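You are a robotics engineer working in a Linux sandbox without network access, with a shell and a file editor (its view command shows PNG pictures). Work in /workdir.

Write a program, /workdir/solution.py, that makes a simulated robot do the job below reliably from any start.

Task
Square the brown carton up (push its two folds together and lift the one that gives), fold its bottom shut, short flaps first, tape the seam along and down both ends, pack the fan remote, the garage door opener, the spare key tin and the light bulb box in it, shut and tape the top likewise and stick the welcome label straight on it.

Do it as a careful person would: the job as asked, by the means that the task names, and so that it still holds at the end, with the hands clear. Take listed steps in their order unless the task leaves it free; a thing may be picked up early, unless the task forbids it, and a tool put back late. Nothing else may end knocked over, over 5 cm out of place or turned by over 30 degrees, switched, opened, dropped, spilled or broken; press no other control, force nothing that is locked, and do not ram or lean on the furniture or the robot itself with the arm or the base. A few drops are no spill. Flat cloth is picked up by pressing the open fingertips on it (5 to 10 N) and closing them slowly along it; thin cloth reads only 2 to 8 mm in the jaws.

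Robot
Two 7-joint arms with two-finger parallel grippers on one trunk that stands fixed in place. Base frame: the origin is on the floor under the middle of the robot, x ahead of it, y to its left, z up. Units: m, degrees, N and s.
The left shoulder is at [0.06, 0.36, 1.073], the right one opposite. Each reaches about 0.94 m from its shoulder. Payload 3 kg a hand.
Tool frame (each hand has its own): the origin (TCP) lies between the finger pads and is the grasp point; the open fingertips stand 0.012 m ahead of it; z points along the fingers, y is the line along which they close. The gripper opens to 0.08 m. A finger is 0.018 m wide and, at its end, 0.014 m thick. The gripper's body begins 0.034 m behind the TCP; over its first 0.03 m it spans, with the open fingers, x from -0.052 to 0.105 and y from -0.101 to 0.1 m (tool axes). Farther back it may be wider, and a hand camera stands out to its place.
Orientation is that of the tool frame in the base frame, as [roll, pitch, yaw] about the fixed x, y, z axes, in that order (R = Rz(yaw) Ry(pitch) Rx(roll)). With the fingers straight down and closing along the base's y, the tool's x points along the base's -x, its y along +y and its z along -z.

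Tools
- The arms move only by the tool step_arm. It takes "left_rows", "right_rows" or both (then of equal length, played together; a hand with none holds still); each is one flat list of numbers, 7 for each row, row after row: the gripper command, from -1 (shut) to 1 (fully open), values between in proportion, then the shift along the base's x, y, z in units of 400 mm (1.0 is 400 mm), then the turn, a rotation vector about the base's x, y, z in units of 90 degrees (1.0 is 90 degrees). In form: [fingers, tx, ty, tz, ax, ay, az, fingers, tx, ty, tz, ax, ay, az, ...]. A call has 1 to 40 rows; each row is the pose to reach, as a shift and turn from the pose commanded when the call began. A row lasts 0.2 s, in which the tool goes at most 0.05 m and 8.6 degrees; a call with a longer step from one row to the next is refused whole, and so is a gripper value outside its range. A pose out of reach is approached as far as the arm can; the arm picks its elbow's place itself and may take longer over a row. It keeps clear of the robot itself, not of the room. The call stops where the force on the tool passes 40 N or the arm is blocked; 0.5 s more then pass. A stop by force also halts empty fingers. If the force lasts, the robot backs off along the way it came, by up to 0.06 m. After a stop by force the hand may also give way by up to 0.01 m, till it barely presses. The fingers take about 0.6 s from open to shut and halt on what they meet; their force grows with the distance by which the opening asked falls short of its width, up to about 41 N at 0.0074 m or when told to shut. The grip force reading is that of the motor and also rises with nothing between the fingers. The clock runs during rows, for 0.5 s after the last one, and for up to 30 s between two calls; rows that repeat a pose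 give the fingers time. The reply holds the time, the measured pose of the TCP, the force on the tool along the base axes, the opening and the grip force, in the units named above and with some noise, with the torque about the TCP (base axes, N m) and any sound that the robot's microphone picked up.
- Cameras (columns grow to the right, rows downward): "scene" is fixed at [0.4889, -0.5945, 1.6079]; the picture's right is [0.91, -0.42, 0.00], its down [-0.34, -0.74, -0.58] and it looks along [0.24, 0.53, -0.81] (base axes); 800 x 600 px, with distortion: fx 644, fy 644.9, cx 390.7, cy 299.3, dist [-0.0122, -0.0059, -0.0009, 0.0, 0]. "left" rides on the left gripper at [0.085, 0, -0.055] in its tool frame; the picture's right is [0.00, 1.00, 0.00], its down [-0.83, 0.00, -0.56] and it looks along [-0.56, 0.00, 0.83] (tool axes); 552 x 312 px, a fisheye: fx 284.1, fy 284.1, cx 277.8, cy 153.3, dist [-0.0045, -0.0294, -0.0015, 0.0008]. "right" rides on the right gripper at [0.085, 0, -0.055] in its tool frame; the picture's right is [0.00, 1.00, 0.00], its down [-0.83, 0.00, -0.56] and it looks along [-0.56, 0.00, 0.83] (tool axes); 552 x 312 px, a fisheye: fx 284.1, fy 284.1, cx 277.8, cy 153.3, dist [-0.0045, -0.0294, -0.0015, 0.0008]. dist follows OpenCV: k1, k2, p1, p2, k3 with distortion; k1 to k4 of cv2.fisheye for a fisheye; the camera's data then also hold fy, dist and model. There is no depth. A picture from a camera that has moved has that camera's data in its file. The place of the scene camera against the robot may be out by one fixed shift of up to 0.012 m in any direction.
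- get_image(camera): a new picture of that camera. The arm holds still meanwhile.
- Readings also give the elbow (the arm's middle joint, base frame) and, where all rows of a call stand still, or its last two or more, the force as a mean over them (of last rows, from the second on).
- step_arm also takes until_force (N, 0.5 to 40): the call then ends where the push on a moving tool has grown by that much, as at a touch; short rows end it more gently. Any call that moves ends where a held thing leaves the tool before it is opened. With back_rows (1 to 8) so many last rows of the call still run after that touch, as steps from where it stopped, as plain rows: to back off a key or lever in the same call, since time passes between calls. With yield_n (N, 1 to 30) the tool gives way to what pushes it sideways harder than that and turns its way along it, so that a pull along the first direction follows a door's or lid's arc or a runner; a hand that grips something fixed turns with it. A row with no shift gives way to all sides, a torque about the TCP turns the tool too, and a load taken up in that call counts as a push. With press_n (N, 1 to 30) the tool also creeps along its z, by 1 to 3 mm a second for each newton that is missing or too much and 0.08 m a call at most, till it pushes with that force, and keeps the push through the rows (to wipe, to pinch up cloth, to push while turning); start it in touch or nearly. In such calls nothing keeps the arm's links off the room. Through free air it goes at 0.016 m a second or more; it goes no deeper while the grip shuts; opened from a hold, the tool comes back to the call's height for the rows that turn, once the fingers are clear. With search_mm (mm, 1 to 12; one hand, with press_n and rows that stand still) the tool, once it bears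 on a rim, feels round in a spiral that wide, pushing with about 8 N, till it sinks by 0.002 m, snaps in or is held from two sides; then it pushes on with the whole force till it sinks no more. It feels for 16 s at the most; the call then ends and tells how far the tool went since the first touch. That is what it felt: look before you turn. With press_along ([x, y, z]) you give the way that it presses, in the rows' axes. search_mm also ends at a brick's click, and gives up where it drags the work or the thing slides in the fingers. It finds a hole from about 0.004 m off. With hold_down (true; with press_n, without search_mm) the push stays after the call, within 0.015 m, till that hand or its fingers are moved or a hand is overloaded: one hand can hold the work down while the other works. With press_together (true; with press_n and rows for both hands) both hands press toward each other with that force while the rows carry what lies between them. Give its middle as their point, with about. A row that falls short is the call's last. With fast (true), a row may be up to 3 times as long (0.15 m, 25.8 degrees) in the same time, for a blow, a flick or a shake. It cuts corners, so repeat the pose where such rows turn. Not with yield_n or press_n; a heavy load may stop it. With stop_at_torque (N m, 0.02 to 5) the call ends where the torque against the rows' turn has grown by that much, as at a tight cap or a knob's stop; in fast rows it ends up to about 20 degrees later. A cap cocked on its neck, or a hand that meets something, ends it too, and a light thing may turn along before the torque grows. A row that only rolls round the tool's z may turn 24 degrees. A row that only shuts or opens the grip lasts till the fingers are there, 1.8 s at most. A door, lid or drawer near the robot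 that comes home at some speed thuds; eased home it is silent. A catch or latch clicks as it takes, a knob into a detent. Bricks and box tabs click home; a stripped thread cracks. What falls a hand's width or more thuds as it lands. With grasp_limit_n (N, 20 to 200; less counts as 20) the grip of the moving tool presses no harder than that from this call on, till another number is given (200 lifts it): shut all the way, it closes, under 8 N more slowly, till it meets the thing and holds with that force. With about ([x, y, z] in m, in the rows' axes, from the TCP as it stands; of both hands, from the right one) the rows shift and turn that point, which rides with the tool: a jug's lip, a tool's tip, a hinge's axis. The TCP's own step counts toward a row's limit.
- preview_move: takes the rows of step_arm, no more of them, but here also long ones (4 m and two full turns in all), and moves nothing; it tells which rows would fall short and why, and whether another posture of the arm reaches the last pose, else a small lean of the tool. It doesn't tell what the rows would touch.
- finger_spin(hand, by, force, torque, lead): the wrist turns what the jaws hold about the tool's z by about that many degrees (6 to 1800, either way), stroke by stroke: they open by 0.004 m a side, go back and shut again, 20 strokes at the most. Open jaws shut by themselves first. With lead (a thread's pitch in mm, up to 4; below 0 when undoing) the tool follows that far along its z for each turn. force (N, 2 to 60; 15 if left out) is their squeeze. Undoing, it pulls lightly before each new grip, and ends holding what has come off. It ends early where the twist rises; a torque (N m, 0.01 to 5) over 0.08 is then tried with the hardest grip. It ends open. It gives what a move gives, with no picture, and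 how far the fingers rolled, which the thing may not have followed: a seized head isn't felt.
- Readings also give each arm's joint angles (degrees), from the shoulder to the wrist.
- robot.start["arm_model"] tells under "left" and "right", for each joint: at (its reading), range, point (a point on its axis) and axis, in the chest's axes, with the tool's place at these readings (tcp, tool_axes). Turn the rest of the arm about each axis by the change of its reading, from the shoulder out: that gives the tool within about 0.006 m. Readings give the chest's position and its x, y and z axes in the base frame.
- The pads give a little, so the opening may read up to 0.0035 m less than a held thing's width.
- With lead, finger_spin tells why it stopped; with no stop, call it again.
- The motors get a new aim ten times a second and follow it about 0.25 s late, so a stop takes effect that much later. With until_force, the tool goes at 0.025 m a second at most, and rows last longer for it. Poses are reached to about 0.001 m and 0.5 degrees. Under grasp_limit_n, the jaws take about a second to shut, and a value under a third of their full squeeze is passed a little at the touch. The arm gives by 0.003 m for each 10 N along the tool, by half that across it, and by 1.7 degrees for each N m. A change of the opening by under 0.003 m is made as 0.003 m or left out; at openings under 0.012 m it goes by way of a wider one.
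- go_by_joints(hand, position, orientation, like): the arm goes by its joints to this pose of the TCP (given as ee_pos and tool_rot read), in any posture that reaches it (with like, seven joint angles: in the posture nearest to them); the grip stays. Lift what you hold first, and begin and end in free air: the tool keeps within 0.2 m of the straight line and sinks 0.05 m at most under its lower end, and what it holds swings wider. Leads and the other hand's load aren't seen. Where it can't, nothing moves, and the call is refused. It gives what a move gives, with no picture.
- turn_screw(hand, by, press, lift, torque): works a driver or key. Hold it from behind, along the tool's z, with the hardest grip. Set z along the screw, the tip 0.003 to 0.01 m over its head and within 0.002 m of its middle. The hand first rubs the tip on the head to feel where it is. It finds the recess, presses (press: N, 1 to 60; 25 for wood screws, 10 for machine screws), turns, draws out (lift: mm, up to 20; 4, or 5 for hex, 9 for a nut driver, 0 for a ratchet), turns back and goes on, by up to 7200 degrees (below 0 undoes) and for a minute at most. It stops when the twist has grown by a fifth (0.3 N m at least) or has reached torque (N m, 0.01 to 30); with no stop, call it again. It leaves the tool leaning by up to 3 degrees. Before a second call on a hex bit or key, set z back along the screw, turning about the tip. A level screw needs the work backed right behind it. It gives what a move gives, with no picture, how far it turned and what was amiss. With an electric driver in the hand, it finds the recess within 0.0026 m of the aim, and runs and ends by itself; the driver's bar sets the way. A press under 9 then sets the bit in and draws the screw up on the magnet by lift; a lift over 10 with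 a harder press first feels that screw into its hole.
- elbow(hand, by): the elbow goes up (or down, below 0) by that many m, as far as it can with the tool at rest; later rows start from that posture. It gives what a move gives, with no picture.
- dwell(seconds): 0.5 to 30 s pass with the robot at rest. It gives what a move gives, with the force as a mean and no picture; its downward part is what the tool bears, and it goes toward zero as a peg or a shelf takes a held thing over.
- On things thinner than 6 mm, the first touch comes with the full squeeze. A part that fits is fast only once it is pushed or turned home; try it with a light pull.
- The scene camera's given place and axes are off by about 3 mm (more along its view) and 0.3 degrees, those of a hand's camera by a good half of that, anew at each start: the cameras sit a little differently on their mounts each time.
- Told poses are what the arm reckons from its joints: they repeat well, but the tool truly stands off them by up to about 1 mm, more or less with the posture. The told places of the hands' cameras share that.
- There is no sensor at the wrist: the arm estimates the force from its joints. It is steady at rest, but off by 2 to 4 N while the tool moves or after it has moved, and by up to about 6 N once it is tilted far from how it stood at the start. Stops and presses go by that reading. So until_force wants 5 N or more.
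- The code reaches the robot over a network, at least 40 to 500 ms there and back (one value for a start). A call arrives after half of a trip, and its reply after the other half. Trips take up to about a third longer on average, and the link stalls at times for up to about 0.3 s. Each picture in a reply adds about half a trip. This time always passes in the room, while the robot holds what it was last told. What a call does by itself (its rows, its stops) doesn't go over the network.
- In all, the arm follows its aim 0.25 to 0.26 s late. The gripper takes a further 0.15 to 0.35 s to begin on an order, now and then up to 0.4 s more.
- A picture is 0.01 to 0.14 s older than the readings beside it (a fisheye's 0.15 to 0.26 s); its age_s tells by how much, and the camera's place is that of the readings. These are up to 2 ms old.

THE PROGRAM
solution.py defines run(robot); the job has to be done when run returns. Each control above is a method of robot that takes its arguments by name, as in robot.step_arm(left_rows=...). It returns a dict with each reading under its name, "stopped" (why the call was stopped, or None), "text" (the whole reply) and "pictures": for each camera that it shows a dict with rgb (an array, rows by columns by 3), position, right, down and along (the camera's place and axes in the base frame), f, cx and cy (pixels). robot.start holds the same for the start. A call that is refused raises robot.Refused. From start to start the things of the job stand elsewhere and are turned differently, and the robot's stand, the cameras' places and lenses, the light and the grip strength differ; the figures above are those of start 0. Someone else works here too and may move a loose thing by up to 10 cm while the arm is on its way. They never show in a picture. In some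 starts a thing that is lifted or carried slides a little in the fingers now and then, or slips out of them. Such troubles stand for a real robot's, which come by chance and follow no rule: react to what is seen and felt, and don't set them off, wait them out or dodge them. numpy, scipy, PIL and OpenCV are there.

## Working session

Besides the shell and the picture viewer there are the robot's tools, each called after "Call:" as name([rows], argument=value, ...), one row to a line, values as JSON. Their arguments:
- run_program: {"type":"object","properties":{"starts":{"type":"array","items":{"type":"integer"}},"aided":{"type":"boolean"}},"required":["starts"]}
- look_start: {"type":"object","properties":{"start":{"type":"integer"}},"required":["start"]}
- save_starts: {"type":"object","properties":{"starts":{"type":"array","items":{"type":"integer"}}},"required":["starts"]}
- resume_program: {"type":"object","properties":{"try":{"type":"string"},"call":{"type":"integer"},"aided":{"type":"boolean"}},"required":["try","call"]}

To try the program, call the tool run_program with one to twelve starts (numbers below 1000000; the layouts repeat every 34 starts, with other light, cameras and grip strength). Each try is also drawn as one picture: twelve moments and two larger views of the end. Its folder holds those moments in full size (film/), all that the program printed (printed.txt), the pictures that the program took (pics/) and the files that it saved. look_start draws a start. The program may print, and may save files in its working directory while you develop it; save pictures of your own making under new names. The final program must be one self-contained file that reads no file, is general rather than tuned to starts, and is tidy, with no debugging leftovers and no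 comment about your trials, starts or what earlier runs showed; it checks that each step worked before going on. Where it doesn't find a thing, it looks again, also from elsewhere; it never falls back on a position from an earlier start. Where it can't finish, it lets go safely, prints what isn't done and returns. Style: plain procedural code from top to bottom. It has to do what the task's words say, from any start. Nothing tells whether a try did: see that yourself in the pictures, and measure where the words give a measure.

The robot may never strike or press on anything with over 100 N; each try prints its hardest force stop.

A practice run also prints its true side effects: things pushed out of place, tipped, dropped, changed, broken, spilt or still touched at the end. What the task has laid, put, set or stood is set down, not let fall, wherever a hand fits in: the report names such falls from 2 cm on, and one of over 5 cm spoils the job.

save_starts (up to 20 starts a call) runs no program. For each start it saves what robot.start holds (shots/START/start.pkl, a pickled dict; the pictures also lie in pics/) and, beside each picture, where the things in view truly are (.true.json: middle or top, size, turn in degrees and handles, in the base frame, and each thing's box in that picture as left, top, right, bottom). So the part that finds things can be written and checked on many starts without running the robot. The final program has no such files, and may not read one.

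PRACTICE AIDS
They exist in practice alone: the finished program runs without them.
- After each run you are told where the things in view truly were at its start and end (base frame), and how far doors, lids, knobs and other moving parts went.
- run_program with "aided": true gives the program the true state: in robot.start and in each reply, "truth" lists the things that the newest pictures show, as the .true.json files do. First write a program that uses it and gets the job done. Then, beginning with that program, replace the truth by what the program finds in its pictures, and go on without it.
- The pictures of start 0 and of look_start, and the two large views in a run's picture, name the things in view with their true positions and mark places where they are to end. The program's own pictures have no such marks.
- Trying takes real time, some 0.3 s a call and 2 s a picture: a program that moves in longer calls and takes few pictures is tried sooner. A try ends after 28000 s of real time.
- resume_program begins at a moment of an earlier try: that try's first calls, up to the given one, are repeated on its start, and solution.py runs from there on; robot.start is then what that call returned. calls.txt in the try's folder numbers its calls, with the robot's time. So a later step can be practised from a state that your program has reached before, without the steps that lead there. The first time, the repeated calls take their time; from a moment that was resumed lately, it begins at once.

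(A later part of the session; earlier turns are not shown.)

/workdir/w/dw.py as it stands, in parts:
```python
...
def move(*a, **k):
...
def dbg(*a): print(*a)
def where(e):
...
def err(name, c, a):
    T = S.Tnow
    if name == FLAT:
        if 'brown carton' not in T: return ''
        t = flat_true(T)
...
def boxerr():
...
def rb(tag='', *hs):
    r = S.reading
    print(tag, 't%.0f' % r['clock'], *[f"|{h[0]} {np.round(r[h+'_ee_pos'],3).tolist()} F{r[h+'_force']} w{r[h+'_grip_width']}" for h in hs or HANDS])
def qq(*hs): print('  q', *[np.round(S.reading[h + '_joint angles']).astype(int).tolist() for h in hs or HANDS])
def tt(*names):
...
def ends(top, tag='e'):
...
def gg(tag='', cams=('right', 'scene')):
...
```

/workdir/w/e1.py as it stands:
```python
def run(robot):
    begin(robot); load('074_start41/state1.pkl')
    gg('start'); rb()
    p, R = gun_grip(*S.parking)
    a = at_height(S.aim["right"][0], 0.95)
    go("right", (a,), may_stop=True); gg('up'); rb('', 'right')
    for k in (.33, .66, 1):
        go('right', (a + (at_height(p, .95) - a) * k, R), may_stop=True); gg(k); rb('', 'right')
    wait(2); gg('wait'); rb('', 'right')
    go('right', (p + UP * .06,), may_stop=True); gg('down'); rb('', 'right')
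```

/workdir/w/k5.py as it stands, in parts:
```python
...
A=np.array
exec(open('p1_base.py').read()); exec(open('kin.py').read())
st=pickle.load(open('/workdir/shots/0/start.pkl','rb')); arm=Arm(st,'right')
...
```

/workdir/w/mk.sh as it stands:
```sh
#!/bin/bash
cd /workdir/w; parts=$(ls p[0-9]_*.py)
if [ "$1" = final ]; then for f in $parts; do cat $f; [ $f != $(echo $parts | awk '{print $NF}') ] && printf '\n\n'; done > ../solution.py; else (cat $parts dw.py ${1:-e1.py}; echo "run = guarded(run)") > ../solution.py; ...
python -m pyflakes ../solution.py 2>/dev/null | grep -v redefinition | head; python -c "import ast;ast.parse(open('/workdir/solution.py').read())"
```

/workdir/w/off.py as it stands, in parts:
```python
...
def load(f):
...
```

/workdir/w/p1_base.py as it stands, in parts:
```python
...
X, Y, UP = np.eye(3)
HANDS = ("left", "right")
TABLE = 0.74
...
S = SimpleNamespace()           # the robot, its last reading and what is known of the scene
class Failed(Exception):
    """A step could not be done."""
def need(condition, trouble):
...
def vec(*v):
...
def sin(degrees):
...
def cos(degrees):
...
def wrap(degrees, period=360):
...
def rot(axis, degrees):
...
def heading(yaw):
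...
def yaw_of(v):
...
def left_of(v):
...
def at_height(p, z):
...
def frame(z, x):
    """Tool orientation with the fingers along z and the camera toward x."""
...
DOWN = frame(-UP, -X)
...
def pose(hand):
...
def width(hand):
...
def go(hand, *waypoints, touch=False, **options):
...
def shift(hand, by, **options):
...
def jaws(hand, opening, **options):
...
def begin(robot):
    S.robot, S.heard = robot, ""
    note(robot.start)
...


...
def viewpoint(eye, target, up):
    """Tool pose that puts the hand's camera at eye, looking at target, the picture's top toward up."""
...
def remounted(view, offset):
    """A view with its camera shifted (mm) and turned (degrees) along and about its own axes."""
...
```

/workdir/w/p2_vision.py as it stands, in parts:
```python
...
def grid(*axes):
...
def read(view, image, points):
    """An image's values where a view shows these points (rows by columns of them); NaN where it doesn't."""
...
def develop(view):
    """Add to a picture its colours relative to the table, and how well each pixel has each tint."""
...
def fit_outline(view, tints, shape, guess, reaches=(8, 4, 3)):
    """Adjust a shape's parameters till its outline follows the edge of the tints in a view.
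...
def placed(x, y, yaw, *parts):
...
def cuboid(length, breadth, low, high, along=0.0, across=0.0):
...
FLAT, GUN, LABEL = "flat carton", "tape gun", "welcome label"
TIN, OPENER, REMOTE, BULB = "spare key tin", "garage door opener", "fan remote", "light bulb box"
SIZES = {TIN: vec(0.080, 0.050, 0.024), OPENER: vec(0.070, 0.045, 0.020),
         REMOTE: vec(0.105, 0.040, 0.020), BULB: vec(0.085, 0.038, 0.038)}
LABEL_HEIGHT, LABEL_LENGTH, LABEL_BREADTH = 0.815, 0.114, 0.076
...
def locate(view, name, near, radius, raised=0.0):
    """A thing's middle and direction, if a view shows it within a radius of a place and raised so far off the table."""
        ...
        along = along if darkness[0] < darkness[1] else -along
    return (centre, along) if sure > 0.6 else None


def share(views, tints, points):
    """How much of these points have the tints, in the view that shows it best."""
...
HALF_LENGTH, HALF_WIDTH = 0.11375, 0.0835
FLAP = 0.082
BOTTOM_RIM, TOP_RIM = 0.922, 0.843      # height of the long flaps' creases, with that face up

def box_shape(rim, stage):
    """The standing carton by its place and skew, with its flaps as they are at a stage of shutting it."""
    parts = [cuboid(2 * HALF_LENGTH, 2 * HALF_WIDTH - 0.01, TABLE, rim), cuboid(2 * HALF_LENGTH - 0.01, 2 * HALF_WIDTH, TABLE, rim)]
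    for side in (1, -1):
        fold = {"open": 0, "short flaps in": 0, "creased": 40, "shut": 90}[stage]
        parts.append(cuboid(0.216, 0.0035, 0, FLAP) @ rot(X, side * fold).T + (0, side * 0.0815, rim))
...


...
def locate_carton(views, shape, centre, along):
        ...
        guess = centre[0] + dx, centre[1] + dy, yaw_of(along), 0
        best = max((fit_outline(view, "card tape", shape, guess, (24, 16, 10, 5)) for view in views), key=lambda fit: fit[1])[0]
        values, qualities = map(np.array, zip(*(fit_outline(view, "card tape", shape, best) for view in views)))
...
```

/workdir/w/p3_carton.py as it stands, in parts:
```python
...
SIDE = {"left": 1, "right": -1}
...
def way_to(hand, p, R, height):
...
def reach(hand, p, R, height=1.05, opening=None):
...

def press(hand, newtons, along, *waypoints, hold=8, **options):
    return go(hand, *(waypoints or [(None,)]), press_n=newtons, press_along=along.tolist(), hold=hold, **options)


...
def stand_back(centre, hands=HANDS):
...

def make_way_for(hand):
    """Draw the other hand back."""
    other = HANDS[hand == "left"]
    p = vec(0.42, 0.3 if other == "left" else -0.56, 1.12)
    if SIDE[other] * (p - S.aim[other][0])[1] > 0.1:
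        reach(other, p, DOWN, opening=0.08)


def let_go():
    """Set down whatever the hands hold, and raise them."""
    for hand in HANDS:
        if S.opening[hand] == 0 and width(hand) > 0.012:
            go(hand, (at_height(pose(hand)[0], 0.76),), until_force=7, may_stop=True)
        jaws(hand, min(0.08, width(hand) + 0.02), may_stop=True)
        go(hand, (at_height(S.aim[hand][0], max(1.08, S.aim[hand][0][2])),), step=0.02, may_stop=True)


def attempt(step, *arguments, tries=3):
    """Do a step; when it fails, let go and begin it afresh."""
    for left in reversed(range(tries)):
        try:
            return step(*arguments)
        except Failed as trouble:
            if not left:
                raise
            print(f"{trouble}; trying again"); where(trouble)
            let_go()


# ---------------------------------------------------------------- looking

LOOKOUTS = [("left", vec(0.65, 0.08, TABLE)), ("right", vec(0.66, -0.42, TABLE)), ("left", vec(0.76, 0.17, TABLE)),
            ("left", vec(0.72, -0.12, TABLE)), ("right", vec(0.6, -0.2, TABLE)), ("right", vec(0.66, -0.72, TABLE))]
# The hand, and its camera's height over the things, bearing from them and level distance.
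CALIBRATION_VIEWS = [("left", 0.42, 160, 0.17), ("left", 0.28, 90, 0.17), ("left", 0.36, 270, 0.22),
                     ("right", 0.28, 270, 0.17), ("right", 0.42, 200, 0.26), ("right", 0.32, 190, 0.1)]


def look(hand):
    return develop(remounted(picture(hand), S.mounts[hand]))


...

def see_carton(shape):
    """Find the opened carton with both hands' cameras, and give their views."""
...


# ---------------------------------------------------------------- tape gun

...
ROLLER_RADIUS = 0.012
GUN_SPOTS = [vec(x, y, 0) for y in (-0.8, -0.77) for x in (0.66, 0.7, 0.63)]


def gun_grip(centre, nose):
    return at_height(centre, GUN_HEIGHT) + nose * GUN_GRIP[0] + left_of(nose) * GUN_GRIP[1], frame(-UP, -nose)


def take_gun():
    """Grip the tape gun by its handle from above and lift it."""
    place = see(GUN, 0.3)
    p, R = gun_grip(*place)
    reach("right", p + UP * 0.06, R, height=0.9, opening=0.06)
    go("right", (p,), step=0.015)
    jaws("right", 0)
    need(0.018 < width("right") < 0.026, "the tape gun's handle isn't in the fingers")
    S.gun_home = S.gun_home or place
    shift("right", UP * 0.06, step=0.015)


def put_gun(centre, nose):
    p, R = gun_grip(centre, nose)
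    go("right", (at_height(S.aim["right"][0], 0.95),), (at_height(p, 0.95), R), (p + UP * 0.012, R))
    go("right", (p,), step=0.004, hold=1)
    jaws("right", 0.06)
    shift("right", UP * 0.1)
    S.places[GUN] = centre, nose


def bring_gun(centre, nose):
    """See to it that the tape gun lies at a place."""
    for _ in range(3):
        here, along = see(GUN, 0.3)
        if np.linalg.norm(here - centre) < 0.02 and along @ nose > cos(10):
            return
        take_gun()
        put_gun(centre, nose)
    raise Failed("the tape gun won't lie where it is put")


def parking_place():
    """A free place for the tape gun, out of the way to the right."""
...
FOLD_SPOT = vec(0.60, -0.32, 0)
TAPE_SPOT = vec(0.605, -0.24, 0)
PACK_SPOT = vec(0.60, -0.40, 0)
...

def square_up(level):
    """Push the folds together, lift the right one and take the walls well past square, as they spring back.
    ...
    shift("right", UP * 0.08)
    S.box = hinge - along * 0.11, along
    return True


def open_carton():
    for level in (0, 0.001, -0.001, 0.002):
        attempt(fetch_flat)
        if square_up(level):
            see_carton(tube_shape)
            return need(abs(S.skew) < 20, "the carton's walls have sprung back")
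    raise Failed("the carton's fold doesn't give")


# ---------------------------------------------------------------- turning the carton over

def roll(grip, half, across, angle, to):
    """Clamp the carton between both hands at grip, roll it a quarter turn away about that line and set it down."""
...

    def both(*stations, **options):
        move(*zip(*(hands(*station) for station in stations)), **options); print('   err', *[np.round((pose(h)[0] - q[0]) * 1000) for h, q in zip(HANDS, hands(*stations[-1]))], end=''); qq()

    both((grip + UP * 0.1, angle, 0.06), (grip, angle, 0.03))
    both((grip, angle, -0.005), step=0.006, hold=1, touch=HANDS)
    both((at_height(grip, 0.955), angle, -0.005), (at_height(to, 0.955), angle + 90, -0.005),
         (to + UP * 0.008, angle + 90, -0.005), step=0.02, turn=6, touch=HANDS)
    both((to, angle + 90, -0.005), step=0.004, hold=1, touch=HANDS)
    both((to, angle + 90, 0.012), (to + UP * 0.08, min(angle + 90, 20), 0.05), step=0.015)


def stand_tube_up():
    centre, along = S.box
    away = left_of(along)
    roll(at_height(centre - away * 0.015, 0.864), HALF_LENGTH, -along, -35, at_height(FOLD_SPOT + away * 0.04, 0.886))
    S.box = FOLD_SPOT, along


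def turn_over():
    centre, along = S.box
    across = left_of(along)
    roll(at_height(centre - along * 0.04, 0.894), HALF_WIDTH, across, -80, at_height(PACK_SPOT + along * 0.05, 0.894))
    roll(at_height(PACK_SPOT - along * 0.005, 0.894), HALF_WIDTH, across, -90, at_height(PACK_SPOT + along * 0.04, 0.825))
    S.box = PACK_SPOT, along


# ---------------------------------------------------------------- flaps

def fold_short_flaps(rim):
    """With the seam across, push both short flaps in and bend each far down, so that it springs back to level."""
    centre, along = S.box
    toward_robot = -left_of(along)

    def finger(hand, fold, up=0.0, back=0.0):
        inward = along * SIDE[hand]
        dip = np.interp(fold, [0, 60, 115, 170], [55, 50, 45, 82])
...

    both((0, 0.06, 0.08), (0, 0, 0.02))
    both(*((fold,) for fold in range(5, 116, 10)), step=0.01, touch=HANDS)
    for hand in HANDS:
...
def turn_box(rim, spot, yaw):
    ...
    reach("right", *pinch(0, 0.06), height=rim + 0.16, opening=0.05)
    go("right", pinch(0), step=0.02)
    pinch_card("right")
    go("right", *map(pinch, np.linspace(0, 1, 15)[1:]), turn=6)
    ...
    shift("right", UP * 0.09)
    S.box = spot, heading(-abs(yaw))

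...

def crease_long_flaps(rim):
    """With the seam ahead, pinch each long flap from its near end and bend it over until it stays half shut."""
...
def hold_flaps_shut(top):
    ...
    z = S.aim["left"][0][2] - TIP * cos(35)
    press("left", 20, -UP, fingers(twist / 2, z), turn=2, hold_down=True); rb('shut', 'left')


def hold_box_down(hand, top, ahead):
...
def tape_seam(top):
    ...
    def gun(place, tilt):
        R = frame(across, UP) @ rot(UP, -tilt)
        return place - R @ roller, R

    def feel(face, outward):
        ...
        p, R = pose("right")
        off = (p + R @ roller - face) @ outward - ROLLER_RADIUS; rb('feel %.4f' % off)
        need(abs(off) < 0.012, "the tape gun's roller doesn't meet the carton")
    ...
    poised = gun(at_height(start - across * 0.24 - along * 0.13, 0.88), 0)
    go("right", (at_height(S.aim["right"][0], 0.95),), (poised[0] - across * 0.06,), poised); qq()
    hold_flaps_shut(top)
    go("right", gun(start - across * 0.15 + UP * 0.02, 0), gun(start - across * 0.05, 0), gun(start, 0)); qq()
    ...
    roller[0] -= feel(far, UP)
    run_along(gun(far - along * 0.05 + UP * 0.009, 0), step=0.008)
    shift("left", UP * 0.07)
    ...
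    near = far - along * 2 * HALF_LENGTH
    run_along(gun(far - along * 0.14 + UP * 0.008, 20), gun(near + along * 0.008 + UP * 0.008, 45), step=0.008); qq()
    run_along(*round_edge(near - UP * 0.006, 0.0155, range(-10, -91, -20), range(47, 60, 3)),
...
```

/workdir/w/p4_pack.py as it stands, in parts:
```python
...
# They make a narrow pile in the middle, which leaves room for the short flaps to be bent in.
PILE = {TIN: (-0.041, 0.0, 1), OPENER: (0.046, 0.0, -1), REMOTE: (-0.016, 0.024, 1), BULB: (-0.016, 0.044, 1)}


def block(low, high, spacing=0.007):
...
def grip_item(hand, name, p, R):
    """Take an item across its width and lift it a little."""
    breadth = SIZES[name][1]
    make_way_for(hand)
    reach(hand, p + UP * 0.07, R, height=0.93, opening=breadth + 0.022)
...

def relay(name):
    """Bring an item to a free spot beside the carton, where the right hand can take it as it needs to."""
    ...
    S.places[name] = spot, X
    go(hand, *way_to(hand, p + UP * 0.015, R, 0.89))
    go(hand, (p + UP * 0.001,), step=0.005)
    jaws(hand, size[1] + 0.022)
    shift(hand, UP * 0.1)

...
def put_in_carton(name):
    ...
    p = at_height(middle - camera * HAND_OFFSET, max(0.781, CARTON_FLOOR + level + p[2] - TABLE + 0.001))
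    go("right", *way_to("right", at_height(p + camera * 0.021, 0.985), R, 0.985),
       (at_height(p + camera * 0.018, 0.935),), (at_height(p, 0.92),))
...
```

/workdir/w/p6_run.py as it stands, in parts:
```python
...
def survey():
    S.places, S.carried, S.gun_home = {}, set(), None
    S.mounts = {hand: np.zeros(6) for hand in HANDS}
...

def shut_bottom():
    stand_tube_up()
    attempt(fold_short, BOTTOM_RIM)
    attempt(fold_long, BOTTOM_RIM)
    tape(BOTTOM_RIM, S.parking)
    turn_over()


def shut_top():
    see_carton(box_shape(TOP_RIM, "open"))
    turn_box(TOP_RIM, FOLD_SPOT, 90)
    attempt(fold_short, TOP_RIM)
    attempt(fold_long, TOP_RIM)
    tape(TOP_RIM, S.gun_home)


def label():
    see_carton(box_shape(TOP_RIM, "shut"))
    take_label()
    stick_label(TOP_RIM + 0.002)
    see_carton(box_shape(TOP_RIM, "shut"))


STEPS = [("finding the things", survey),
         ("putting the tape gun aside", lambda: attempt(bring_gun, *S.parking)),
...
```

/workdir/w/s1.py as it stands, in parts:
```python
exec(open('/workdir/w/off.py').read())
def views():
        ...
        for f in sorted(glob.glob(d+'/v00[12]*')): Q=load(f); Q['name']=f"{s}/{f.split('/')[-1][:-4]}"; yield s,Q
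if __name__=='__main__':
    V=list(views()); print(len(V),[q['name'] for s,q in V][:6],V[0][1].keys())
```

```bash
cd /workdir/w; cat > s6.py <<'E'
exec(open('/workdir/w/off.py').read()); dbg=lambda *a: None; err=lambda *a: ''
import re
def pairs(run):
    txt=open(f'/workdir/runs/{run}/printed.txt').read()
    m=re.search(r'MOUNTS \[(.*?)\] \[(.*?)\]',txt); mounts=dict(zip(HANDS,[vec(*g.split()) for g in m.groups()])) if m else dict.fromkeys(HANDS,np.zeros(6))
    for m in re.finditer(r'pic (\d+) left\n  pic (\d+) right\n(?:   carton.*\n)+BOX \[(.*?)\] yaw (\S+)(.*)',txt):
        views=[develop(remounted(load(f'/workdir/runs/{run}/v{int(k):03d}_{h}.pkl'),mounts[h])) for k,h in zip(m.groups()[:2],HANDS)]
        yield int(m[1]),views,vec(*m[3].split(),0),float(m[4]),m[5]
if __name__=='__main__':
  for run in sys.argv[1:]:
    for k,views,c,yaw,rest in pairs(run):
        rim=TOP_RIM if 'tf=' in rest and 'bf=' not in rest or abs(c[1]+.4)<.02 else BOTTOM_RIM
        t=time.time()
        q={st:np.round([fit_outline(v,'card tape',box_shape(rim,st),(c[0],c[1],yaw,0))[1] for v in views],2).tolist() for st in ("open","short flaps in","creased","shut")}
        print(run[-2:],k,*q.values(),rest[rest.index('true')+14:][:60],'%.1fs'%(time.time()-t))
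E
python s6.py 074_start41 074_start53 073_start53
```

```text
41 27 [0.16, 0.15] [0.18, 0.16] [0.27, 0.27] [0.07, 0.15]   bbf=0 btf=0 bw=88.1 lbf=0 lw=91.9 rbf=-0 rtf=-0 rw=91.9 0.2s
41 29 [0.95, 0.82] [0.81, 0.75] [0.51, 0.52] [0.47, 0.46]   bbf=0 fbf=0.1 lbf=0 ltf=0 lw=90.9 rbf=-0 rtf=-0 rw=90.9 0.2s
41 31 [0.82, 0.73] [0.91, 0.92] [0.57, 0.56] [0.63, 0.63]  bbf=0 bw=90.5 fbf=0.1 lbf=90.5 ltf=0 lw=89.5 rbf=90.4 rtf=- 0.2s
41 33 [0.66, 0.68] [0.89, 0.83] [0.58, 0.59] [0.57, 0.56]  bbf=0 bw=92.4 fbf=-0.4 lbf=90.5 lw=87.6 rbf=90.4 0.2s
41 35 [0.45, 0.44] [0.51, 0.52] [0.91, 0.9] [0.58, 0.66]  bbf=40.4 bw=92.3 fbf=40.6 lbf=90.3 lw=87.7 rbf=90.2 0.2s
41 38 [0.43, 0.43] [0.53, 0.52] [0.57, 0.58] [0.87, 0.89]   bbf=90.4 bw=89.4 fbf=90.3 lbf=91.9 lw=90.6 rbf=91.4 0.2s
41 40 [0.95, 0.94] [0.8, 0.8] [0.51, 0.52] [0.44, 0.44]  btf=0.9 bw=89.4 ftf=0.6 rtf=0.8 0.2s
41 46 [0.92, 0.93] [0.84, 0.83] [0.51, 0.53] [0.44, 0.44]  btf=-0.9 bw=89.4 ftf=-1.5 rtf=0.8 0.2s
41 50 [0.93, 0.94] [0.84, 0.84] [0.51, 0.53] [0.44, 0.44]  btf=-0.9 bw=89.4 ftf=-1.5 rtf=0.8 0.2s
41 56 [0.92, 0.92] [0.84, 0.83] [0.51, 0.52] [0.44, 0.43]  btf=-1.5 bw=89.4 ftf=-1.5 rtf=0.8 0.2s
53 24 [0.24, 0.15] [0.24, 0.19] [0.24, 0.29] [0.11, 0.14]   bbf=0 btf=0 bw=88.1 lbf=0 lw=91.9 rbf=-0 rtf=-0 rw=91.9 0.2s
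53 26 [0.9, 0.84] [0.76, 0.73] [0.51, 0.51] [0.47, 0.47]  bbf=0 fbf=0.1 lbf=0 ltf=0 lw=89.2 rbf=-0 rtf=-0 rw=89.2 0.2s
53 28 [0.8, 0.71] [0.9, 0.86] [0.58, 0.56] [0.64, 0.63]  bbf=0 bw=91.5 fbf=0.1 lbf=90.6 ltf=0 lw=88.5 rbf=91 rtf=-0  0.2s
53 30 [0.71, 0.66] [0.89, 0.86] [0.59, 0.56] [0.56, 0.55]  bbf=0 bw=92.4 fbf=-0.4 lbf=90.5 lw=87.6 rbf=90.9 0.2s
53 32 [0.44, 0.45] [0.52, 0.48] [0.91, 0.9] [0.52, 0.57]  bbf=40.3 bw=92.4 fbf=40.4 lbf=90.3 lw=87.6 rbf=90.8 0.2s
53 10 [0.22, 0.18] [0.2, 0.14] [0.26, 0.27] [0.14, 0.12]   bbf=0 btf=0 bw=88.1 lbf=0 lw=91.9 rbf=0 rtf=-0 rw=91.9 0.2s
53 12 [0.93, 0.77] [0.81, 0.75] [0.52, 0.46] [0.46, 0.46]   bbf=0 bw=89.6 fbf=0.1 lbf=0.3 ltf=0 lw=90.4 rbf=0 rtf=-0 r 0.2s
53 14 [0.8, 0.73] [0.92, 0.83] [0.58, 0.46] [0.62, 0.63]  bbf=0 bw=90.3 fbf=0.1 lbf=90.9 lw=89.7 rbf=90.5 rtf=-0 rw=8 0.2s
53 16 [0.71, 0.69] [0.89, 0.85] [0.58, 0.53] [0.57, 0.52]  bbf=0 bw=92.4 fbf=-0.1 lbf=90.8 lw=87.6 rbf=90.3 0.2s
53 18 [0.43, 0.44] [0.5, 0.5] [0.89, 0.87] [0.51, 0.5]  bbf=40.3 bw=92.4 fbf=40.5 lbf=90.7 lw=87.6 rbf=90.2 0.2s
```

```bash
cd /workdir/w
cp p3_carton.py old_p3b.txt; cp p4_pack.py old_p4b.txt; cp p6_run.py old_p6b.txt
python - <<'E'
import re
def sub(path, old, new, count=1):
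    s = open(path).read(); assert old in s, (path, old[:60]); open(path, 'w').write(s.replace(old, new, count))
def between(path, a, b, new):
    s = open(path).read(); i = s.index(a); j = s.index(b, i) if b else len(s); open(path, 'w').write(s[:i] + new + s[j:])

# ---- vision: stages
between('p2_vision.py', 'def box_shape', None, '''# How far the left and the right long flap are bent at each stage of shutting a face.
STAGES = {"open": (0, 0), "short flaps in": (0, 0), "half creased": (40, 0), "creased": (40, 40), "shut": (90, 90)}


def box_shape(rim, stage):
    """The standing carton by its place and skew, with its flaps as they are at a stage of shutting it."""
    parts = [cuboid(2 * HALF_LENGTH, 2 * HALF_WIDTH - 0.01, TABLE, rim), cuboid(2 * HALF_LENGTH - 0.01, 2 * HALF_WIDTH, TABLE, rim)]
    for side, fold in zip((1, -1), STAGES[stage]):
        parts.append(cuboid(0.216, 0.0035, 0, FLAP) @ rot(X, side * fold).T + (0, side * 0.0815, rim))
        if stage == "open":
            parts.append(cuboid(0.0035, 0.152, rim, rim + FLAP - 0.003, side * 0.112))
    parts[:2] = [np.vstack(parts[:2])]
    return lambda x, y, yaw, skew: placed(x, y, yaw, *(part + part[..., 1:2] * X * sin(skew) for part in parts))


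def tube_shape(x, y, yaw, skew):
    """The opened carton lying on its side, by the middle of the wall that it lies on and the lean of the others."""
    tube = cuboid(2 * HALF_LENGTH, 0.263, 0, 2 * HALF_WIDTH)
    return placed(x, y, yaw, tube * (1, 1, cos(skew)) + tube[..., 2:] * X * sin(skew) + UP * TABLE)


def upended_shape(x, y, yaw, _):
    """The carton with its bottom shut, standing on one end."""
    return placed(x, y, yaw, cuboid(0.184, 2 * HALF_WIDTH, TABLE, TABLE + 2 * HALF_LENGTH))


def locate_carton(views, shapes, centre, along):
    """Which of the shapes the carton has, with its middle, direction and skew; the search spreads out from a guess."""
    for dx, dy in sorted(itertools.product((0, -0.055, 0.055, -0.11, 0.11), repeat=2), key=np.linalg.norm):
        guess, finds = (centre[0] + dx, centre[1] + dy, yaw_of(along), 0), []
        for number, shape in enumerate(shapes):
            best = max((fit_outline(view, "card tape", shape, guess, (24, 16, 10, 5)) for view in views), key=lambda fit: fit[1])[0]
            values, qualities = map(np.array, zip(*(fit_outline(view, "card tape", shape, best) for view in views)))
            finds.append((qualities.mean() * (np.ptp(values[:, :2], axis=0).max() < 0.02), number, *values.mean(0)))
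        quality, number, x, y, yaw, skew = max(finds); dbg('   carton', np.round([find[0] for find in finds], 2))
        if quality > 0.68:
            return number, vec(x, y, 0), heading(yaw), skew
''')
sub('p2_vision.py', '''    if name == FLAT:
        slots''', '''    if sure < 0.6:
        return None
    if name == FLAT:
        slots''')
sub('p2_vision.py', "    return (centre, along) if sure > 0.6 else None", "    return centre, along")

P = 'p3_carton.py'
sub(P, '''def press(hand, newtons''', '''def ease(hand, *waypoints):
    """Go where nothing should be in the way, slowly enough to stop if something is."""
    go(hand, *waypoints, until_force=14)


def grip(hand, name, breadth):
    """Shut the fingers on a thing of this breadth and lift it a little."""
    jaws(hand, 0); rb('grip', hand)
    need(abs(width(hand) - breadth) < 0.005, f"the {name} isn't in the fingers")
    S.taken[hand] = S.aim[hand]
    shift(hand, UP * 0.025, step=0.01)


def set_down(hand, p, opening):
    """Lower what the hand holds to where the hand has the place p, or till it stands, and let go of it."""
    go(hand, (p,), until_force=9, may_stop=True)
    need(width(hand) > 0.012 and pose(hand)[0][2] < p[2] + 0.015, "a thing couldn't be set down")
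    jaws(hand, opening); rb('set', hand)
    del S.taken[hand]


def press(hand, newtons''')
between(P, 'def let_go', '# ---------------------------------------------------------------- looking', '''def let_go():
    """Raise the hands, and put what one of them still holds back where it was taken."""
    S.taken = {hand: place for hand, place in S.taken.items() if width(hand) > 0.012}
    for hand in HANDS:
        if hand not in S.taken:
            jaws(hand, min(0.08, width(hand) + 0.02), may_stop=True)
        go(hand, (at_height(S.aim[hand][0], max(1.14, S.aim[hand][0][2])),), step=0.02, may_stop=True)
    while S.taken:
        hand, (p, R) = S.taken.popitem()
        go(hand, *way_to(hand, p + UP * 0.08, R, 1.14), may_stop=True)
        go(hand, (p,), until_force=9, may_stop=True)
        jaws(hand, min(0.08, width(hand) + 0.02), may_stop=True)
        shift(hand, UP * 0.2, may_stop=True)


def tried(step, *arguments):
    """Do a step and tell whether it went through; if it didn't, let go."""
    try:
        step(*arguments)
        return True
    except Failed as trouble:
        print(f"Letting go, as {trouble}."); where(trouble)
        let_go()
        return False


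def attempt(step, *arguments):
    """Do a step, and begin it afresh once or twice if it fails."""
    if not (tried(step, *arguments) or tried(step, *arguments)):
        step(*arguments)


''')
between(P, 'def see_carton', '# ---------------------------------------------------------------- tape gun', '''def see_carton(*shapes):
    """Find the opened carton with both hands' cameras, and tell which of the shapes it has."""
    for aside in (0 * X, X * 0.05, Y * 0.08, -Y * 0.08):
        stand_back(S.box[0] + aside)
        S.views = [look(hand) for hand in HANDS]
        found = locate_carton(S.views, shapes, *S.box)
        if found:
            number, *S.box, S.skew = found; boxerr()
            return number
    raise Failed("the carton isn't to be seen as it should be")


def see_face(rim):
    """Find the standing carton, and tell at which stage of being shut its upper face is."""
    return list(STAGES)[see_carton(*(box_shape(rim, stage) for stage in STAGES))]


def box_is_at(spot, yaw):
    return np.linalg.norm(S.box[0] - spot) < 0.02 and abs(wrap(yaw - yaw_of(S.box[1]))) < 5


''')
between(P, 'GUN_SPOTS = ', 'def parking_place', '''GUN_SPOTS = [vec(x, y, 0) for y in (-0.8, -0.77) for x in (0.66, 0.7, 0.63)]
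GRIP_LEAN = rot(Y, -16)         # lets the handle's end bear on the hand, so that the heavy nose can't sag


def gun_grip(centre, nose):
    return at_height(centre, GUN_HEIGHT) + nose * GUN_GRIP[0] + left_of(nose) * GUN_GRIP[1], frame(-UP, -nose) @ GRIP_LEAN


def take_gun():
    """Grip the tape gun by its handle from above and lift it."""
    p, R = gun_grip(*S.places[GUN])
    reach("right", p + UP * 0.06, R, height=0.9, opening=0.06)
    ease("right", (p,))
    grip("right", GUN, 0.022); gg('taken', ('right',))
    S.gun_home = S.gun_home or S.places[GUN]


def put_gun(centre, nose):
    p, R = gun_grip(centre, nose)
    go("right", *way_to("right", p + UP * 0.04, R, 0.86), step=0.03); gg('put', ('right',))
    S.places[GUN] = centre, nose
    set_down("right", p, 0.06)
    shift("right", UP * 0.1)


def bring_gun(centre, nose):
    """See to it that the tape gun lies at a place."""
    for _ in range(7):
        here, along = see(GUN, 0.3)
        if np.linalg.norm(here - centre) < 0.02 and along @ nose > cos(10):
            return
        if tried(take_gun):
            tried(put_gun, centre, nose)
    raise Failed("the tape gun won't lie where it is put")


''')
between(P, 'TAPE_SPOT = ', 'def square_up', '''TAPE_SPOT = vec(0.60, -0.24, 0)
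PACK_SPOT = vec(0.60, -0.40, 0)
SEAM_YAW = 8                    # for taping and packing: keeps the right arm within its reach at both ends


def slide_carton(p, R, centre, spot, turn):
    """Press both open fingertips on the carton from a pose just above it, slide its centre to a spot and turn it."""
    reach("right", p, R, height=p[2] + 0.12, opening=0.08)
    press("right", 10, -UP, hold=12)
    offset = S.aim["right"][0] - centre
    press("right", 10, -UP, *((spot + rot(UP, t) @ offset, rot(UP, 1.25 * t) @ R) for t in np.linspace(0, turn, 4)),
          hold=1, step=0.01, turn=4)
    shift("right", UP * 0.08, step=0.015)


def fetch_flat():
    """See to it that the flat carton lies at its spot, its folds to the left and right."""
    for _ in range(9):
        centre, along = see(FLAT, 0.42)
        turn = wrap(-90 - yaw_of(along))
        if np.linalg.norm(centre - FLAT_SPOT) < 0.02 and abs(turn) < 5:
            return
        if tried(slide_carton, at_height(centre + along * 0.03, 0.775), frame(-UP, -left_of(along)), centre, FLAT_SPOT, turn):
            S.places[FLAT] = FLAT_SPOT, -Y
    raise Failed("the flat carton won't slide into place")


''')
sub(P, '''may_stop=True)
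        return False
    angles''', '''may_stop=True)
    need(gave, "the carton's fold doesn't give")
    angles''')
between(P, '    S.box = hinge - along * 0.11, along', '# ---------------------------------------------------------------- turning', '''    S.box = hinge - along * 0.11, along


def open_carton():
    for level in (0, 0.001, -0.001, 0.002, 0):
        fetch_flat()
        if tried(square_up, level):
            return
    raise Failed("the carton won't open")


''')
sub(P, '''    def both(*stations, **options):
        move(*zip(*(hands(*station) for station in stations)), **options); print('   err', *[np.round((pose(h)[0] - q[0]) * 1000) for h, q in zip(HANDS, hands(*stations[-1]))], end=''); qq()

    both((grip + UP * 0.1, angle, 0.06), (grip, angle, 0.03))
''', '''    def both(*stations, **options):
        move(*zip(*(hands(*station) for station in stations)), **options)

    both((middle + UP * 0.06, angle, 0.13), (middle, angle, 0.1)); qq()
    both((middle, angle, 0.012), step=0.02)
''')
s = open(P).read(); i = s.index('def roll('); j = s.index('def stand_tube_up'); b = s[i:j].replace('(grip', '(middle').replace('at grip', 'at a middle'); open(P, 'w').write(s[:i] + b + s[j:])
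sub(P, "    both((to, angle + 90, -0.005), step=0.004, hold=1, touch=HANDS)\n", "    both((to, angle + 90, -0.005), step=0.004, hold=1, touch=HANDS); rb('rolled'); qq()\n")
between(P, 'def stand_tube_up', '# ---------------------------------------------------------------- flaps', '''def stand_tube_up():
    see_carton(tube_shape)
    need(abs(S.skew) < 20, "the carton's walls have sprung back")
    centre, along = S.box
    away = left_of(along)
    roll(at_height(centre - away * 0.015, 0.864), HALF_LENGTH, -along, -35, at_height(FOLD_SPOT + away * 0.04, 0.886))
    S.box = FOLD_SPOT, along


def tip_on_end():
    see_carton(box_shape(BOTTOM_RIM, "shut"))
    centre, along = S.box
    roll(at_height(centre - along * 0.04, 0.894), HALF_WIDTH, left_of(along), -80, at_height(PACK_SPOT + along * 0.062, 0.894))
    S.box = PACK_SPOT, along


def tip_upright():
    see_carton(upended_shape)
    centre, along = S.box
    roll(at_height(centre - along * 0.007, 0.894), HALF_WIDTH, left_of(along), -90, at_height(PACK_SPOT + along * 0.04, 0.825))
    S.box = PACK_SPOT, along


''')
sub(P, "    both((0, 0.06, 0.08), (0, 0, 0.02))\n", "    both((0, 0.06, 0.12), (0, 0, 0.1))\n    both((0, 0, 0.015), step=0.02)\n")
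sub(P, '''    go("right", pinch(0), step=0.02)
''', '''    ease("right", pinch(0))
''')
between(P, '    S.box = spot, heading(-abs(yaw))', 'def crease_long', '''    S.box = spot, heading(wrap(yaw + 45, 180) - 45)


def slide_box(rim, spot, yaw):
    """Slide the carton, its long flaps down, to a spot, its seam along yaw."""
    centre, along = S.box
    slide_carton(at_height(centre, rim + 0.04), frame(-UP, -along), centre, spot, wrap(yaw - yaw_of(along)))
    S.box = spot, heading(yaw)


''')
sub(P, 'def crease_long_flaps(rim):', 'def crease_long_flaps(rim, sides):')
sub(P, '''    for side in (1, -1):
        go("left", (*pinch(side, 0, 0.05), 0.04)''', '''    go("left", (at_height(centre - along * 0.15 + across * 0.22, rim + 0.08),))
    for side in sides:
        go("left", (*pinch(side, 0, 0.05), 0.04)''')
sub(P, '''turn=2, hold_down=True); rb('shut', 'left')
''', '''turn=2, hold_down=True); rb('shut', 'left')
    need(abs(pose("left")[0][2] - top - 0.014) < 0.006, "the long flaps don't lie shut")
''')
sub(P, "        return place - R @ roller, R\n", "        return place - R @ roller, R @ GRIP_LEAN\n")
sub(P, "off = (p + R @ roller - face)", "off = (p + R @ GRIP_LEAN.T @ roller - face)")
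sub(P, '''poised); qq()
    hold''', '''poised); qq(); gg('poised', ('right',))
    hold''')
sub(P, "gun(far - along * 0.05 + UP * 0.009, 0), step=0.008)", "gun(far - along * 0.05 + UP * 0.0095, 0), step=0.008)")
between(P, '    run_along(gun(far - along * 0.14', None, '''    run_along(gun(near + along * 0.008 + UP * 0.009, 20), step=0.008); qq()
    run_along(*round_edge(near - UP * 0.006, 0.0155, range(-10, -91, -20), range(24, 57, 8)),
              gun(near - along * 0.0155 - UP * 0.014, 56), hold=1); qq()
    near = near - along * feel(near, -along)
    end = near - along * 0.0075 - UP * 0.058
    run_along(gun(end + UP * 0.044, 56), gun(end, 56), step=0.004, hold=2); qq()
    S.heard = ""
    for tilt in (46, 40, 35, 30, 25):
        if "snap" not in S.heard:
            run_along(gun(end - along * 0.001, tilt), hold=1)
    need("snap" in S.heard, "the tape isn't cut")
    shift("right", -along * 0.03, step=0.005)
    shift("left", UP * 0.06)
    go("right", gun(end - along * 0.035 - across * 0.15 + UP * 0.05, 30), poised, (poised[0] - across * 0.06, DOWN)); qq()


def tape(rim, gun_place):
    see(GUN, 0.3)
    take_gun()
    tape_seam(rim + 0.002)
    put_gun(*gun_place)


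def is_taped(rim):
    """Whether the tape lies along the seam and down both ends."""
    centre, along = S.box
    shares = [share(S.views, "tape", at_height(centre, rim) + along * np.linspace(-0.1, 0.1, 21)[:, None])]
    for hand, end in zip(HANDS, (-along, along)):
        wall = at_height(centre + end * HALF_LENGTH, rim - 0.025)
        p, R = viewpoint(wall + end * 0.07 + left_of(along) * SIDE[hand] * 0.15 + UP * 0.11, wall, -UP)
        reach(hand, p, R, height=1.12); qq(hand)
        shares.append(share([look(hand)], "tape", wall + UP * np.linspace(-0.015, 0.015, 11)[:, None]))
        shift(hand, UP * 0.1)
    dbg('TAPE', np.round(shares, 2))
    return min(shares) > 0.8


def shut_face(rim, gun_place):
    """Look at the face that is up and do what it calls for next, till it is shut and taped."""
    for _ in range(13):
        stage = see_face(rim); dbg('stage', stage)
        spot = (FOLD_SPOT, -90) if stage == "open" else (TAPE_SPOT, SEAM_YAW)
        if stage == "shut" and is_taped(rim):
            return
        if not box_is_at(*spot):
            tried(slide_box if STAGES[stage][1] else turn_box, rim, *spot)
        elif stage == "open":
            tried(fold_short_flaps, rim)
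        elif stage in ("short flaps in", "half creased"):
            tried(crease_long_flaps, rim, (-1,) if stage == "half creased" else (1, -1))
        else:
            tried(tape, rim, gun_place)
    raise Failed("the carton's flaps can't be shut and taped")
''')

P = 'p4_pack.py'
sub(P, "BULB: (-0.016, 0.044, 1)}\n", "BULB: (-0.016, 0.044, 1)}\nCOLOURS = {TIN: \"red\", OPENER: \"black\", REMOTE: \"grey\", BULB: \"yellow\"}\n")
between(P, '    breadth = SIZES[name][1]\n    make_way', 'def relay', '''    make_way_for(hand)
    reach(hand, p + UP * 0.05, R, height=0.93, opening=SIZES[name][1] + 0.022)
    ease(hand, (p,))
    grip(hand, name, SIZES[name][1])


''')
sub(P, '''    go(hand, *way_to(hand, p + UP * 0.015, R, 0.89))
    go(hand, (p + UP * 0.001,), step=0.005)
    jaws(hand, size[1] + 0.022)
''', '''    go(hand, *way_to(hand, p + UP * 0.03, R, 0.89))
    set_down(hand, p, size[1] + 0.022)
''')
between(P, '    go("right", *way_to("right", at_height(p + camera * 0.021', None, '''    go("right", *way_to("right", at_height(p + camera * 0.021, 0.985), R, 0.985))
    ease("right", (at_height(p + camera * 0.018, 0.935),), (at_height(p, 0.92),), (p + UP * 0.012,)); rb('low', 'right')
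    set_down("right", p, SIZES[name][1] + 0.016)
    go("right", (p + UP * 0.02,), (at_height(p, 0.93),), (at_height(p, 1.0),), step=0.015)


def fetch_and_put(name):
    for _ in range(7):
        see(name)
        if packing_grip(name):
            return put_in_carton(name)
        relay(name)
    raise Failed(f"the {name} can't be brought to hand")


def seen_inside(name):
    """See to it that the open carton stands at its spot, and tell how much of its floor shows an item's colour."""
    for _ in range(4):
        see_carton(box_shape(TOP_RIM, "open"))
        if box_is_at(PACK_SPOT, SEAM_YAW):
            middle, seam = S.box
            reach("right", *viewpoint(at_height(middle - X * 0.03, 1.12), at_height(middle, 0.76), -X), opening=0.08)
            floor = grid(np.arange(-0.1, 0.1, 0.003), np.arange(-0.075, 0.075, 0.003), [0.77])
            return share([look("right")], COLOURS[name], placed(*middle[:2], yaw_of(seam), floor)[0])
        tried(turn_box, TOP_RIM, PACK_SPOT, SEAM_YAW)
    raise Failed("the carton won't slide into place")


def pack(name):
    """Bring an item to hand and lay it in the carton."""
    before = seen_inside(name)
    for _ in range(5):
        tried(fetch_and_put, name)
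        after = seen_inside(name); dbg('INSIDE %.3f %.3f' % (before, after)); tt(name)
        if after > before + 0.025:
            del S.places[name]
            return
    raise Failed(f"the {name} isn't in the carton")
''')

P = 'p5_label.py'
open(P, 'a').write('''

def label_carton():
    for _ in range(3):
        see_face(TOP_RIM)
        if not box_is_at(TAPE_SPOT, SEAM_YAW):
            tried(slide_box, TOP_RIM, TAPE_SPOT, SEAM_YAW)
            see_face(TOP_RIM)
        if tried(take_label):
            tried(stick_label, TOP_RIM + 0.002)
        see_face(TOP_RIM)
        centre, along = S.box
        place = locate(look_down("left", at_height(centre, TOP_RIM), 0.27), LABEL, centre, 0.1, TOP_RIM + 0.003 - LABEL_HEIGHT)
        if place:
            dbg('LABEL', (place[0] - centre) @ along, (place[0] - centre) @ left_of(along), yaw_of(place[1]) - yaw_of(along)); tt(LABEL)
            return need(abs(place[1] @ along) > cos(8), "the label isn't straight")
    raise Failed("the label isn't on the carton")
''')

P = 'p6_run.py'
sub(P, 'S.places, S.carried, S.gun_home = {}, set(), None', 'S.places, S.gun_home = {}, None')
between(P, 'def fold_short', 'def run', '''def shut_bottom():
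    attempt(stand_tube_up)
    shut_face(BOTTOM_RIM, S.parking)
    attempt(tip_on_end)
    attempt(tip_upright)


def shut_top():
    """The carton is first turned the other way round, which brings its front flap to the left for the label."""
    tried(turn_box, TOP_RIM, FOLD_SPOT, 90)
    shut_face(TOP_RIM, S.gun_home)


STEPS = [("finding the things", survey),
         ("putting the tape gun aside", lambda: bring_gun(*S.parking)),
         ("squaring the carton up", open_carton),
         ("shutting and taping the bottom", shut_bottom),
         *((f"packing the {name}", lambda name=name: pack(name)) for name in PILE),
         ("shutting and taping the top", shut_top),
         ("sticking the label on", label_carton),
         ("putting the tape gun back", lambda: bring_gun(*S.gun_home))]


''')
sub('p1_base.py', 'S.robot, S.heard = robot, ""', 'S.robot, S.heard, S.taken = robot, "", {}')
sub('dw.py', "w{r[h+'_grip_width']}\"", "w{r[h+'_grip_width']}\"")
E
echo > e1.py; ./mk.sh; grep -n "stage" dw.py p6_run.py | head
```

```text
dw.py:38:def stage(number, name):
p6_run.py:40:            stage(number, name); step()
```

```bash
cd /workdir/w; sed -i 's/roll(at_height(centre - along \* 0.007, 0.894)/roll(at_height(centre + along * 0.007, 0.894)/' p3_carton.py; ./mk.sh
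```

```text
(no output)
```

Call:
run_program(starts=[53,36], aided=true)

```text
start 53: the program ran to its end; ended at 496 s after 194 calls; force stops 0; side effects: ho carton on the floor; picture: runs/077_start53/film.png
truly, at the start (base frame, m): brown carton middle [0.634, -0.133, 0.742], turned -83.0 degrees; fan remote middle [0.723, 0.176, 0.75], turned -26.0 degrees; brown carton inside top [0.59, -0.139, 0.823], turned -83.0 degrees; garage door opener middle [0.478, 0.138, 0.75], turned 42.0 degrees; spare key tin middle [0.593, 0.082, 0.752], turned 43.0 degrees; light bulb box middle [0.679, 0.067, 0.759], turned -82.0 degrees; welcome label middle [0.821, 0.051, 0.815], turned -100.0 degrees; brown carton back bottom flap middle [0.564, -0.304, 0.751], turned to 0.0 degrees (shut 90.0, open 0.0); brown carton back wall middle [0.654, -0.292, 0.751], turned to 178.0 degrees (shut 90.0, open 0.0); brown carton right bottom flap middle [0.571, -0.333, 0.745], turned to -0.0 degrees (shut 90.0, open 0.0); brown carton right wall middle [0.658, -0.322, 0.745], turned to 2.0 degrees (shut 90.0, open 0.0); brown carton front bottom flap middle [0.543, -0.145, 0.742], turned to 0.0 degrees (shut 90.0, open 0.0); brown carton left bottom flap middle [0.543, -0.115, 0.748], turned to 0.0 degrees (shut 90.0, open 0.0); brown carton back top flap middle [0.745, -0.28, 0.751], turned to 0.0 degrees (shut 90.0, open 0.0); brown carton left wall middle [0.63, -0.103, 0.748], turned to 2.0 degrees (shut 90.0, open 0.0); brown carton front top flap middle [0.724, -0.122, 0.742], turned to 0.0 degrees (shut 90.0, open 0.0)
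truly, at the end (base frame, m): brown carton middle [-0.073, -0.386, 0.113], turned -34.0 degrees; fan remote middle [0.723, 0.176, 0.75], turned -26.0 degrees; garage door opener middle [0.478, 0.138, 0.75], turned 42.0 degrees; spare key tin middle [0.593, 0.082, 0.752], turned 43.0 degrees; light bulb box middle [0.679, 0.067, 0.759], turned -82.0 degrees; welcome label middle [0.821, 0.051, 0.815], turned -100.0 degrees
truly, parts that move: brown carton back bottom flap turns from 90 (shut) to 0 (open) degrees: 0 at the start, 0 to 90.3 on the way, 90.3 at the end; brown carton back wall turns from 90 (shut) to 0 (open) degrees: 178 at the start, 45 to 178 on the way, 89.2 at the end; brown carton right bottom flap turns from 90 (shut) to 0 (open) degrees: -0 at the start, -0 to 150.4 on the way, 90.3 at the end; brown carton right wall turns from 90 (shut) to 0 (open) degrees: 2 at the start, 2 to 135 on the way, 90.8 at the end; brown carton front bottom flap turns from 90 (shut) to 0 (open) degrees: 0 at the start, -0.3 to 90.3 on the way, 90.3 at the end; brown carton left bottom flap turns from 90 (shut) to 0 (open) degrees: 0 at the start, 0 to 151.4 on the way, 90.5 at the end; brown carton back top flap turns from 90 (shut) to 0 (open) degrees: 0 at the start, 0 to 1.3 on the way, 1.3 at the end; brown carton left wall turns from 90 (shut) to 0 (open) degrees: 2 at the start, 2 to 135 on the way, 90.8 at the end
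17, 78, -94]
Stopped: the carton isn't to be seen as it should be. Not done: shutting and taping the bottom, packing the spare key tin, packing the garage door opener, packing the fan remote, packing the light bulb box, shutting and taping the top, sticking the label on, putting the tape gun back.

start 36: the program ran to its end; ended at 459 s after 182 calls; force stops 0; side effects: none; picture: runs/077_start36/film.png
truly, at the start (base frame, m): brown carton middle [0.665, -0.216, 0.742], turned -78.0 degrees; fan remote middle [0.522, -0.069, 0.75], turned -178.0 degrees; brown carton inside top [0.621, -0.225, 0.823], turned -78.0 degrees; garage door opener middle [0.482, 0.134, 0.75], turned -131.0 degrees; spare key tin middle [0.53, 0.03, 0.752], turned 79.0 degrees; light bulb box middle [0.679, 0.117, 0.759], turned 123.0 degrees; welcome label middle [0.673, -0.016, 0.815], turned -89.0 degrees; label feeder middle [0.699, -0.016, 0.777], turned -89.0 degrees; globe bulb middle [0.53, 0.388, 0.772], turned -90.0 degrees; brown carton back bottom flap middle [0.607, -0.391, 0.751], turned to 0.0 degrees (shut 90.0, open 0.0); brown carton front bottom flap middle [0.575, -0.235, 0.742], turned to 0.0 degrees (shut 90.0, open 0.0); brown carton left bottom flap middle [0.573, -0.204, 0.748], turned to 0.0 degrees (shut 90.0, open 0.0); brown carton right bottom flap middle [0.617, -0.42, 0.745], turned to -0.0 degrees (shut 90.0, open 0.0); finial nut middle [0.53, 0.432, 0.774], turned -90.0 degrees; brown carton back wall middle [0.697, -0.373, 0.751], turned to 178.0 degrees (shut 90.0, open 0.0); brown carton left wall middle [0.659, -0.187, 0.748], turned to 2.0 degrees (shut 90.0, open 0.0)
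truly, at the end (base frame, m): fan remote middle [0.522, -0.069, 0.75], turned -178.0 degrees; garage door opener middle [0.482, 0.134, 0.75], turned -131.0 degrees; spare key tin middle [0.53, 0.03, 0.752], turned 79.0 degrees; light bulb box middle [0.679, 0.117, 0.759], turned 123.0 degrees; welcome label middle [0.67, -0.012, 0.815], turned -91.0 degrees
truly, parts that move: brown carton back bottom flap turns from 90 (shut) to 0 (open) degrees: 0 at the start, -0.2 to 90.4 on the way, 90.3 at the end; brown carton front bottom flap turns from 90 (shut) to 0 (open) degrees: 0 at the start, -0.1 to 90.4 on the way, 90.3 at the end; brown carton left bottom flap turns from 90 (shut) to 0 (open) degrees: 0 at the start, 0 to 150.6 on the way, 91 at the end; brown carton right bottom flap turns from 90 (shut) to 0 (open) degrees: -0 at the start, -0 to 151.3 on the way, 90.5 at the end; brown carton back wall turns from 90 (shut) to 0 (open) degrees: 178 at the start, 45 to 178 on the way, 90 at the end; brown carton left wall turns from 90 (shut) to 0 (open) degrees: 2 at the start, 2 to 135 on the way, 90 at the end; brown carton left top flap turns from 90 (shut) to 0 (open) degrees: 0 at the start, 0 to 0 on the way, 0 at the end; brown carton right wall turns from 90 (shut) to 0 (open) degrees: 2 at the start, 2 to 135 on the way, 90 at the end
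16, 78, -93]
Stopped: the carton isn't to be seen as it should be. Not done: shutting and taping the bottom, packing the spare key tin, packing the garage door opener, packing the fan remote, packing the light bulb box, shutting and taping the top, sticking the label on, putting the tape gun back.
```

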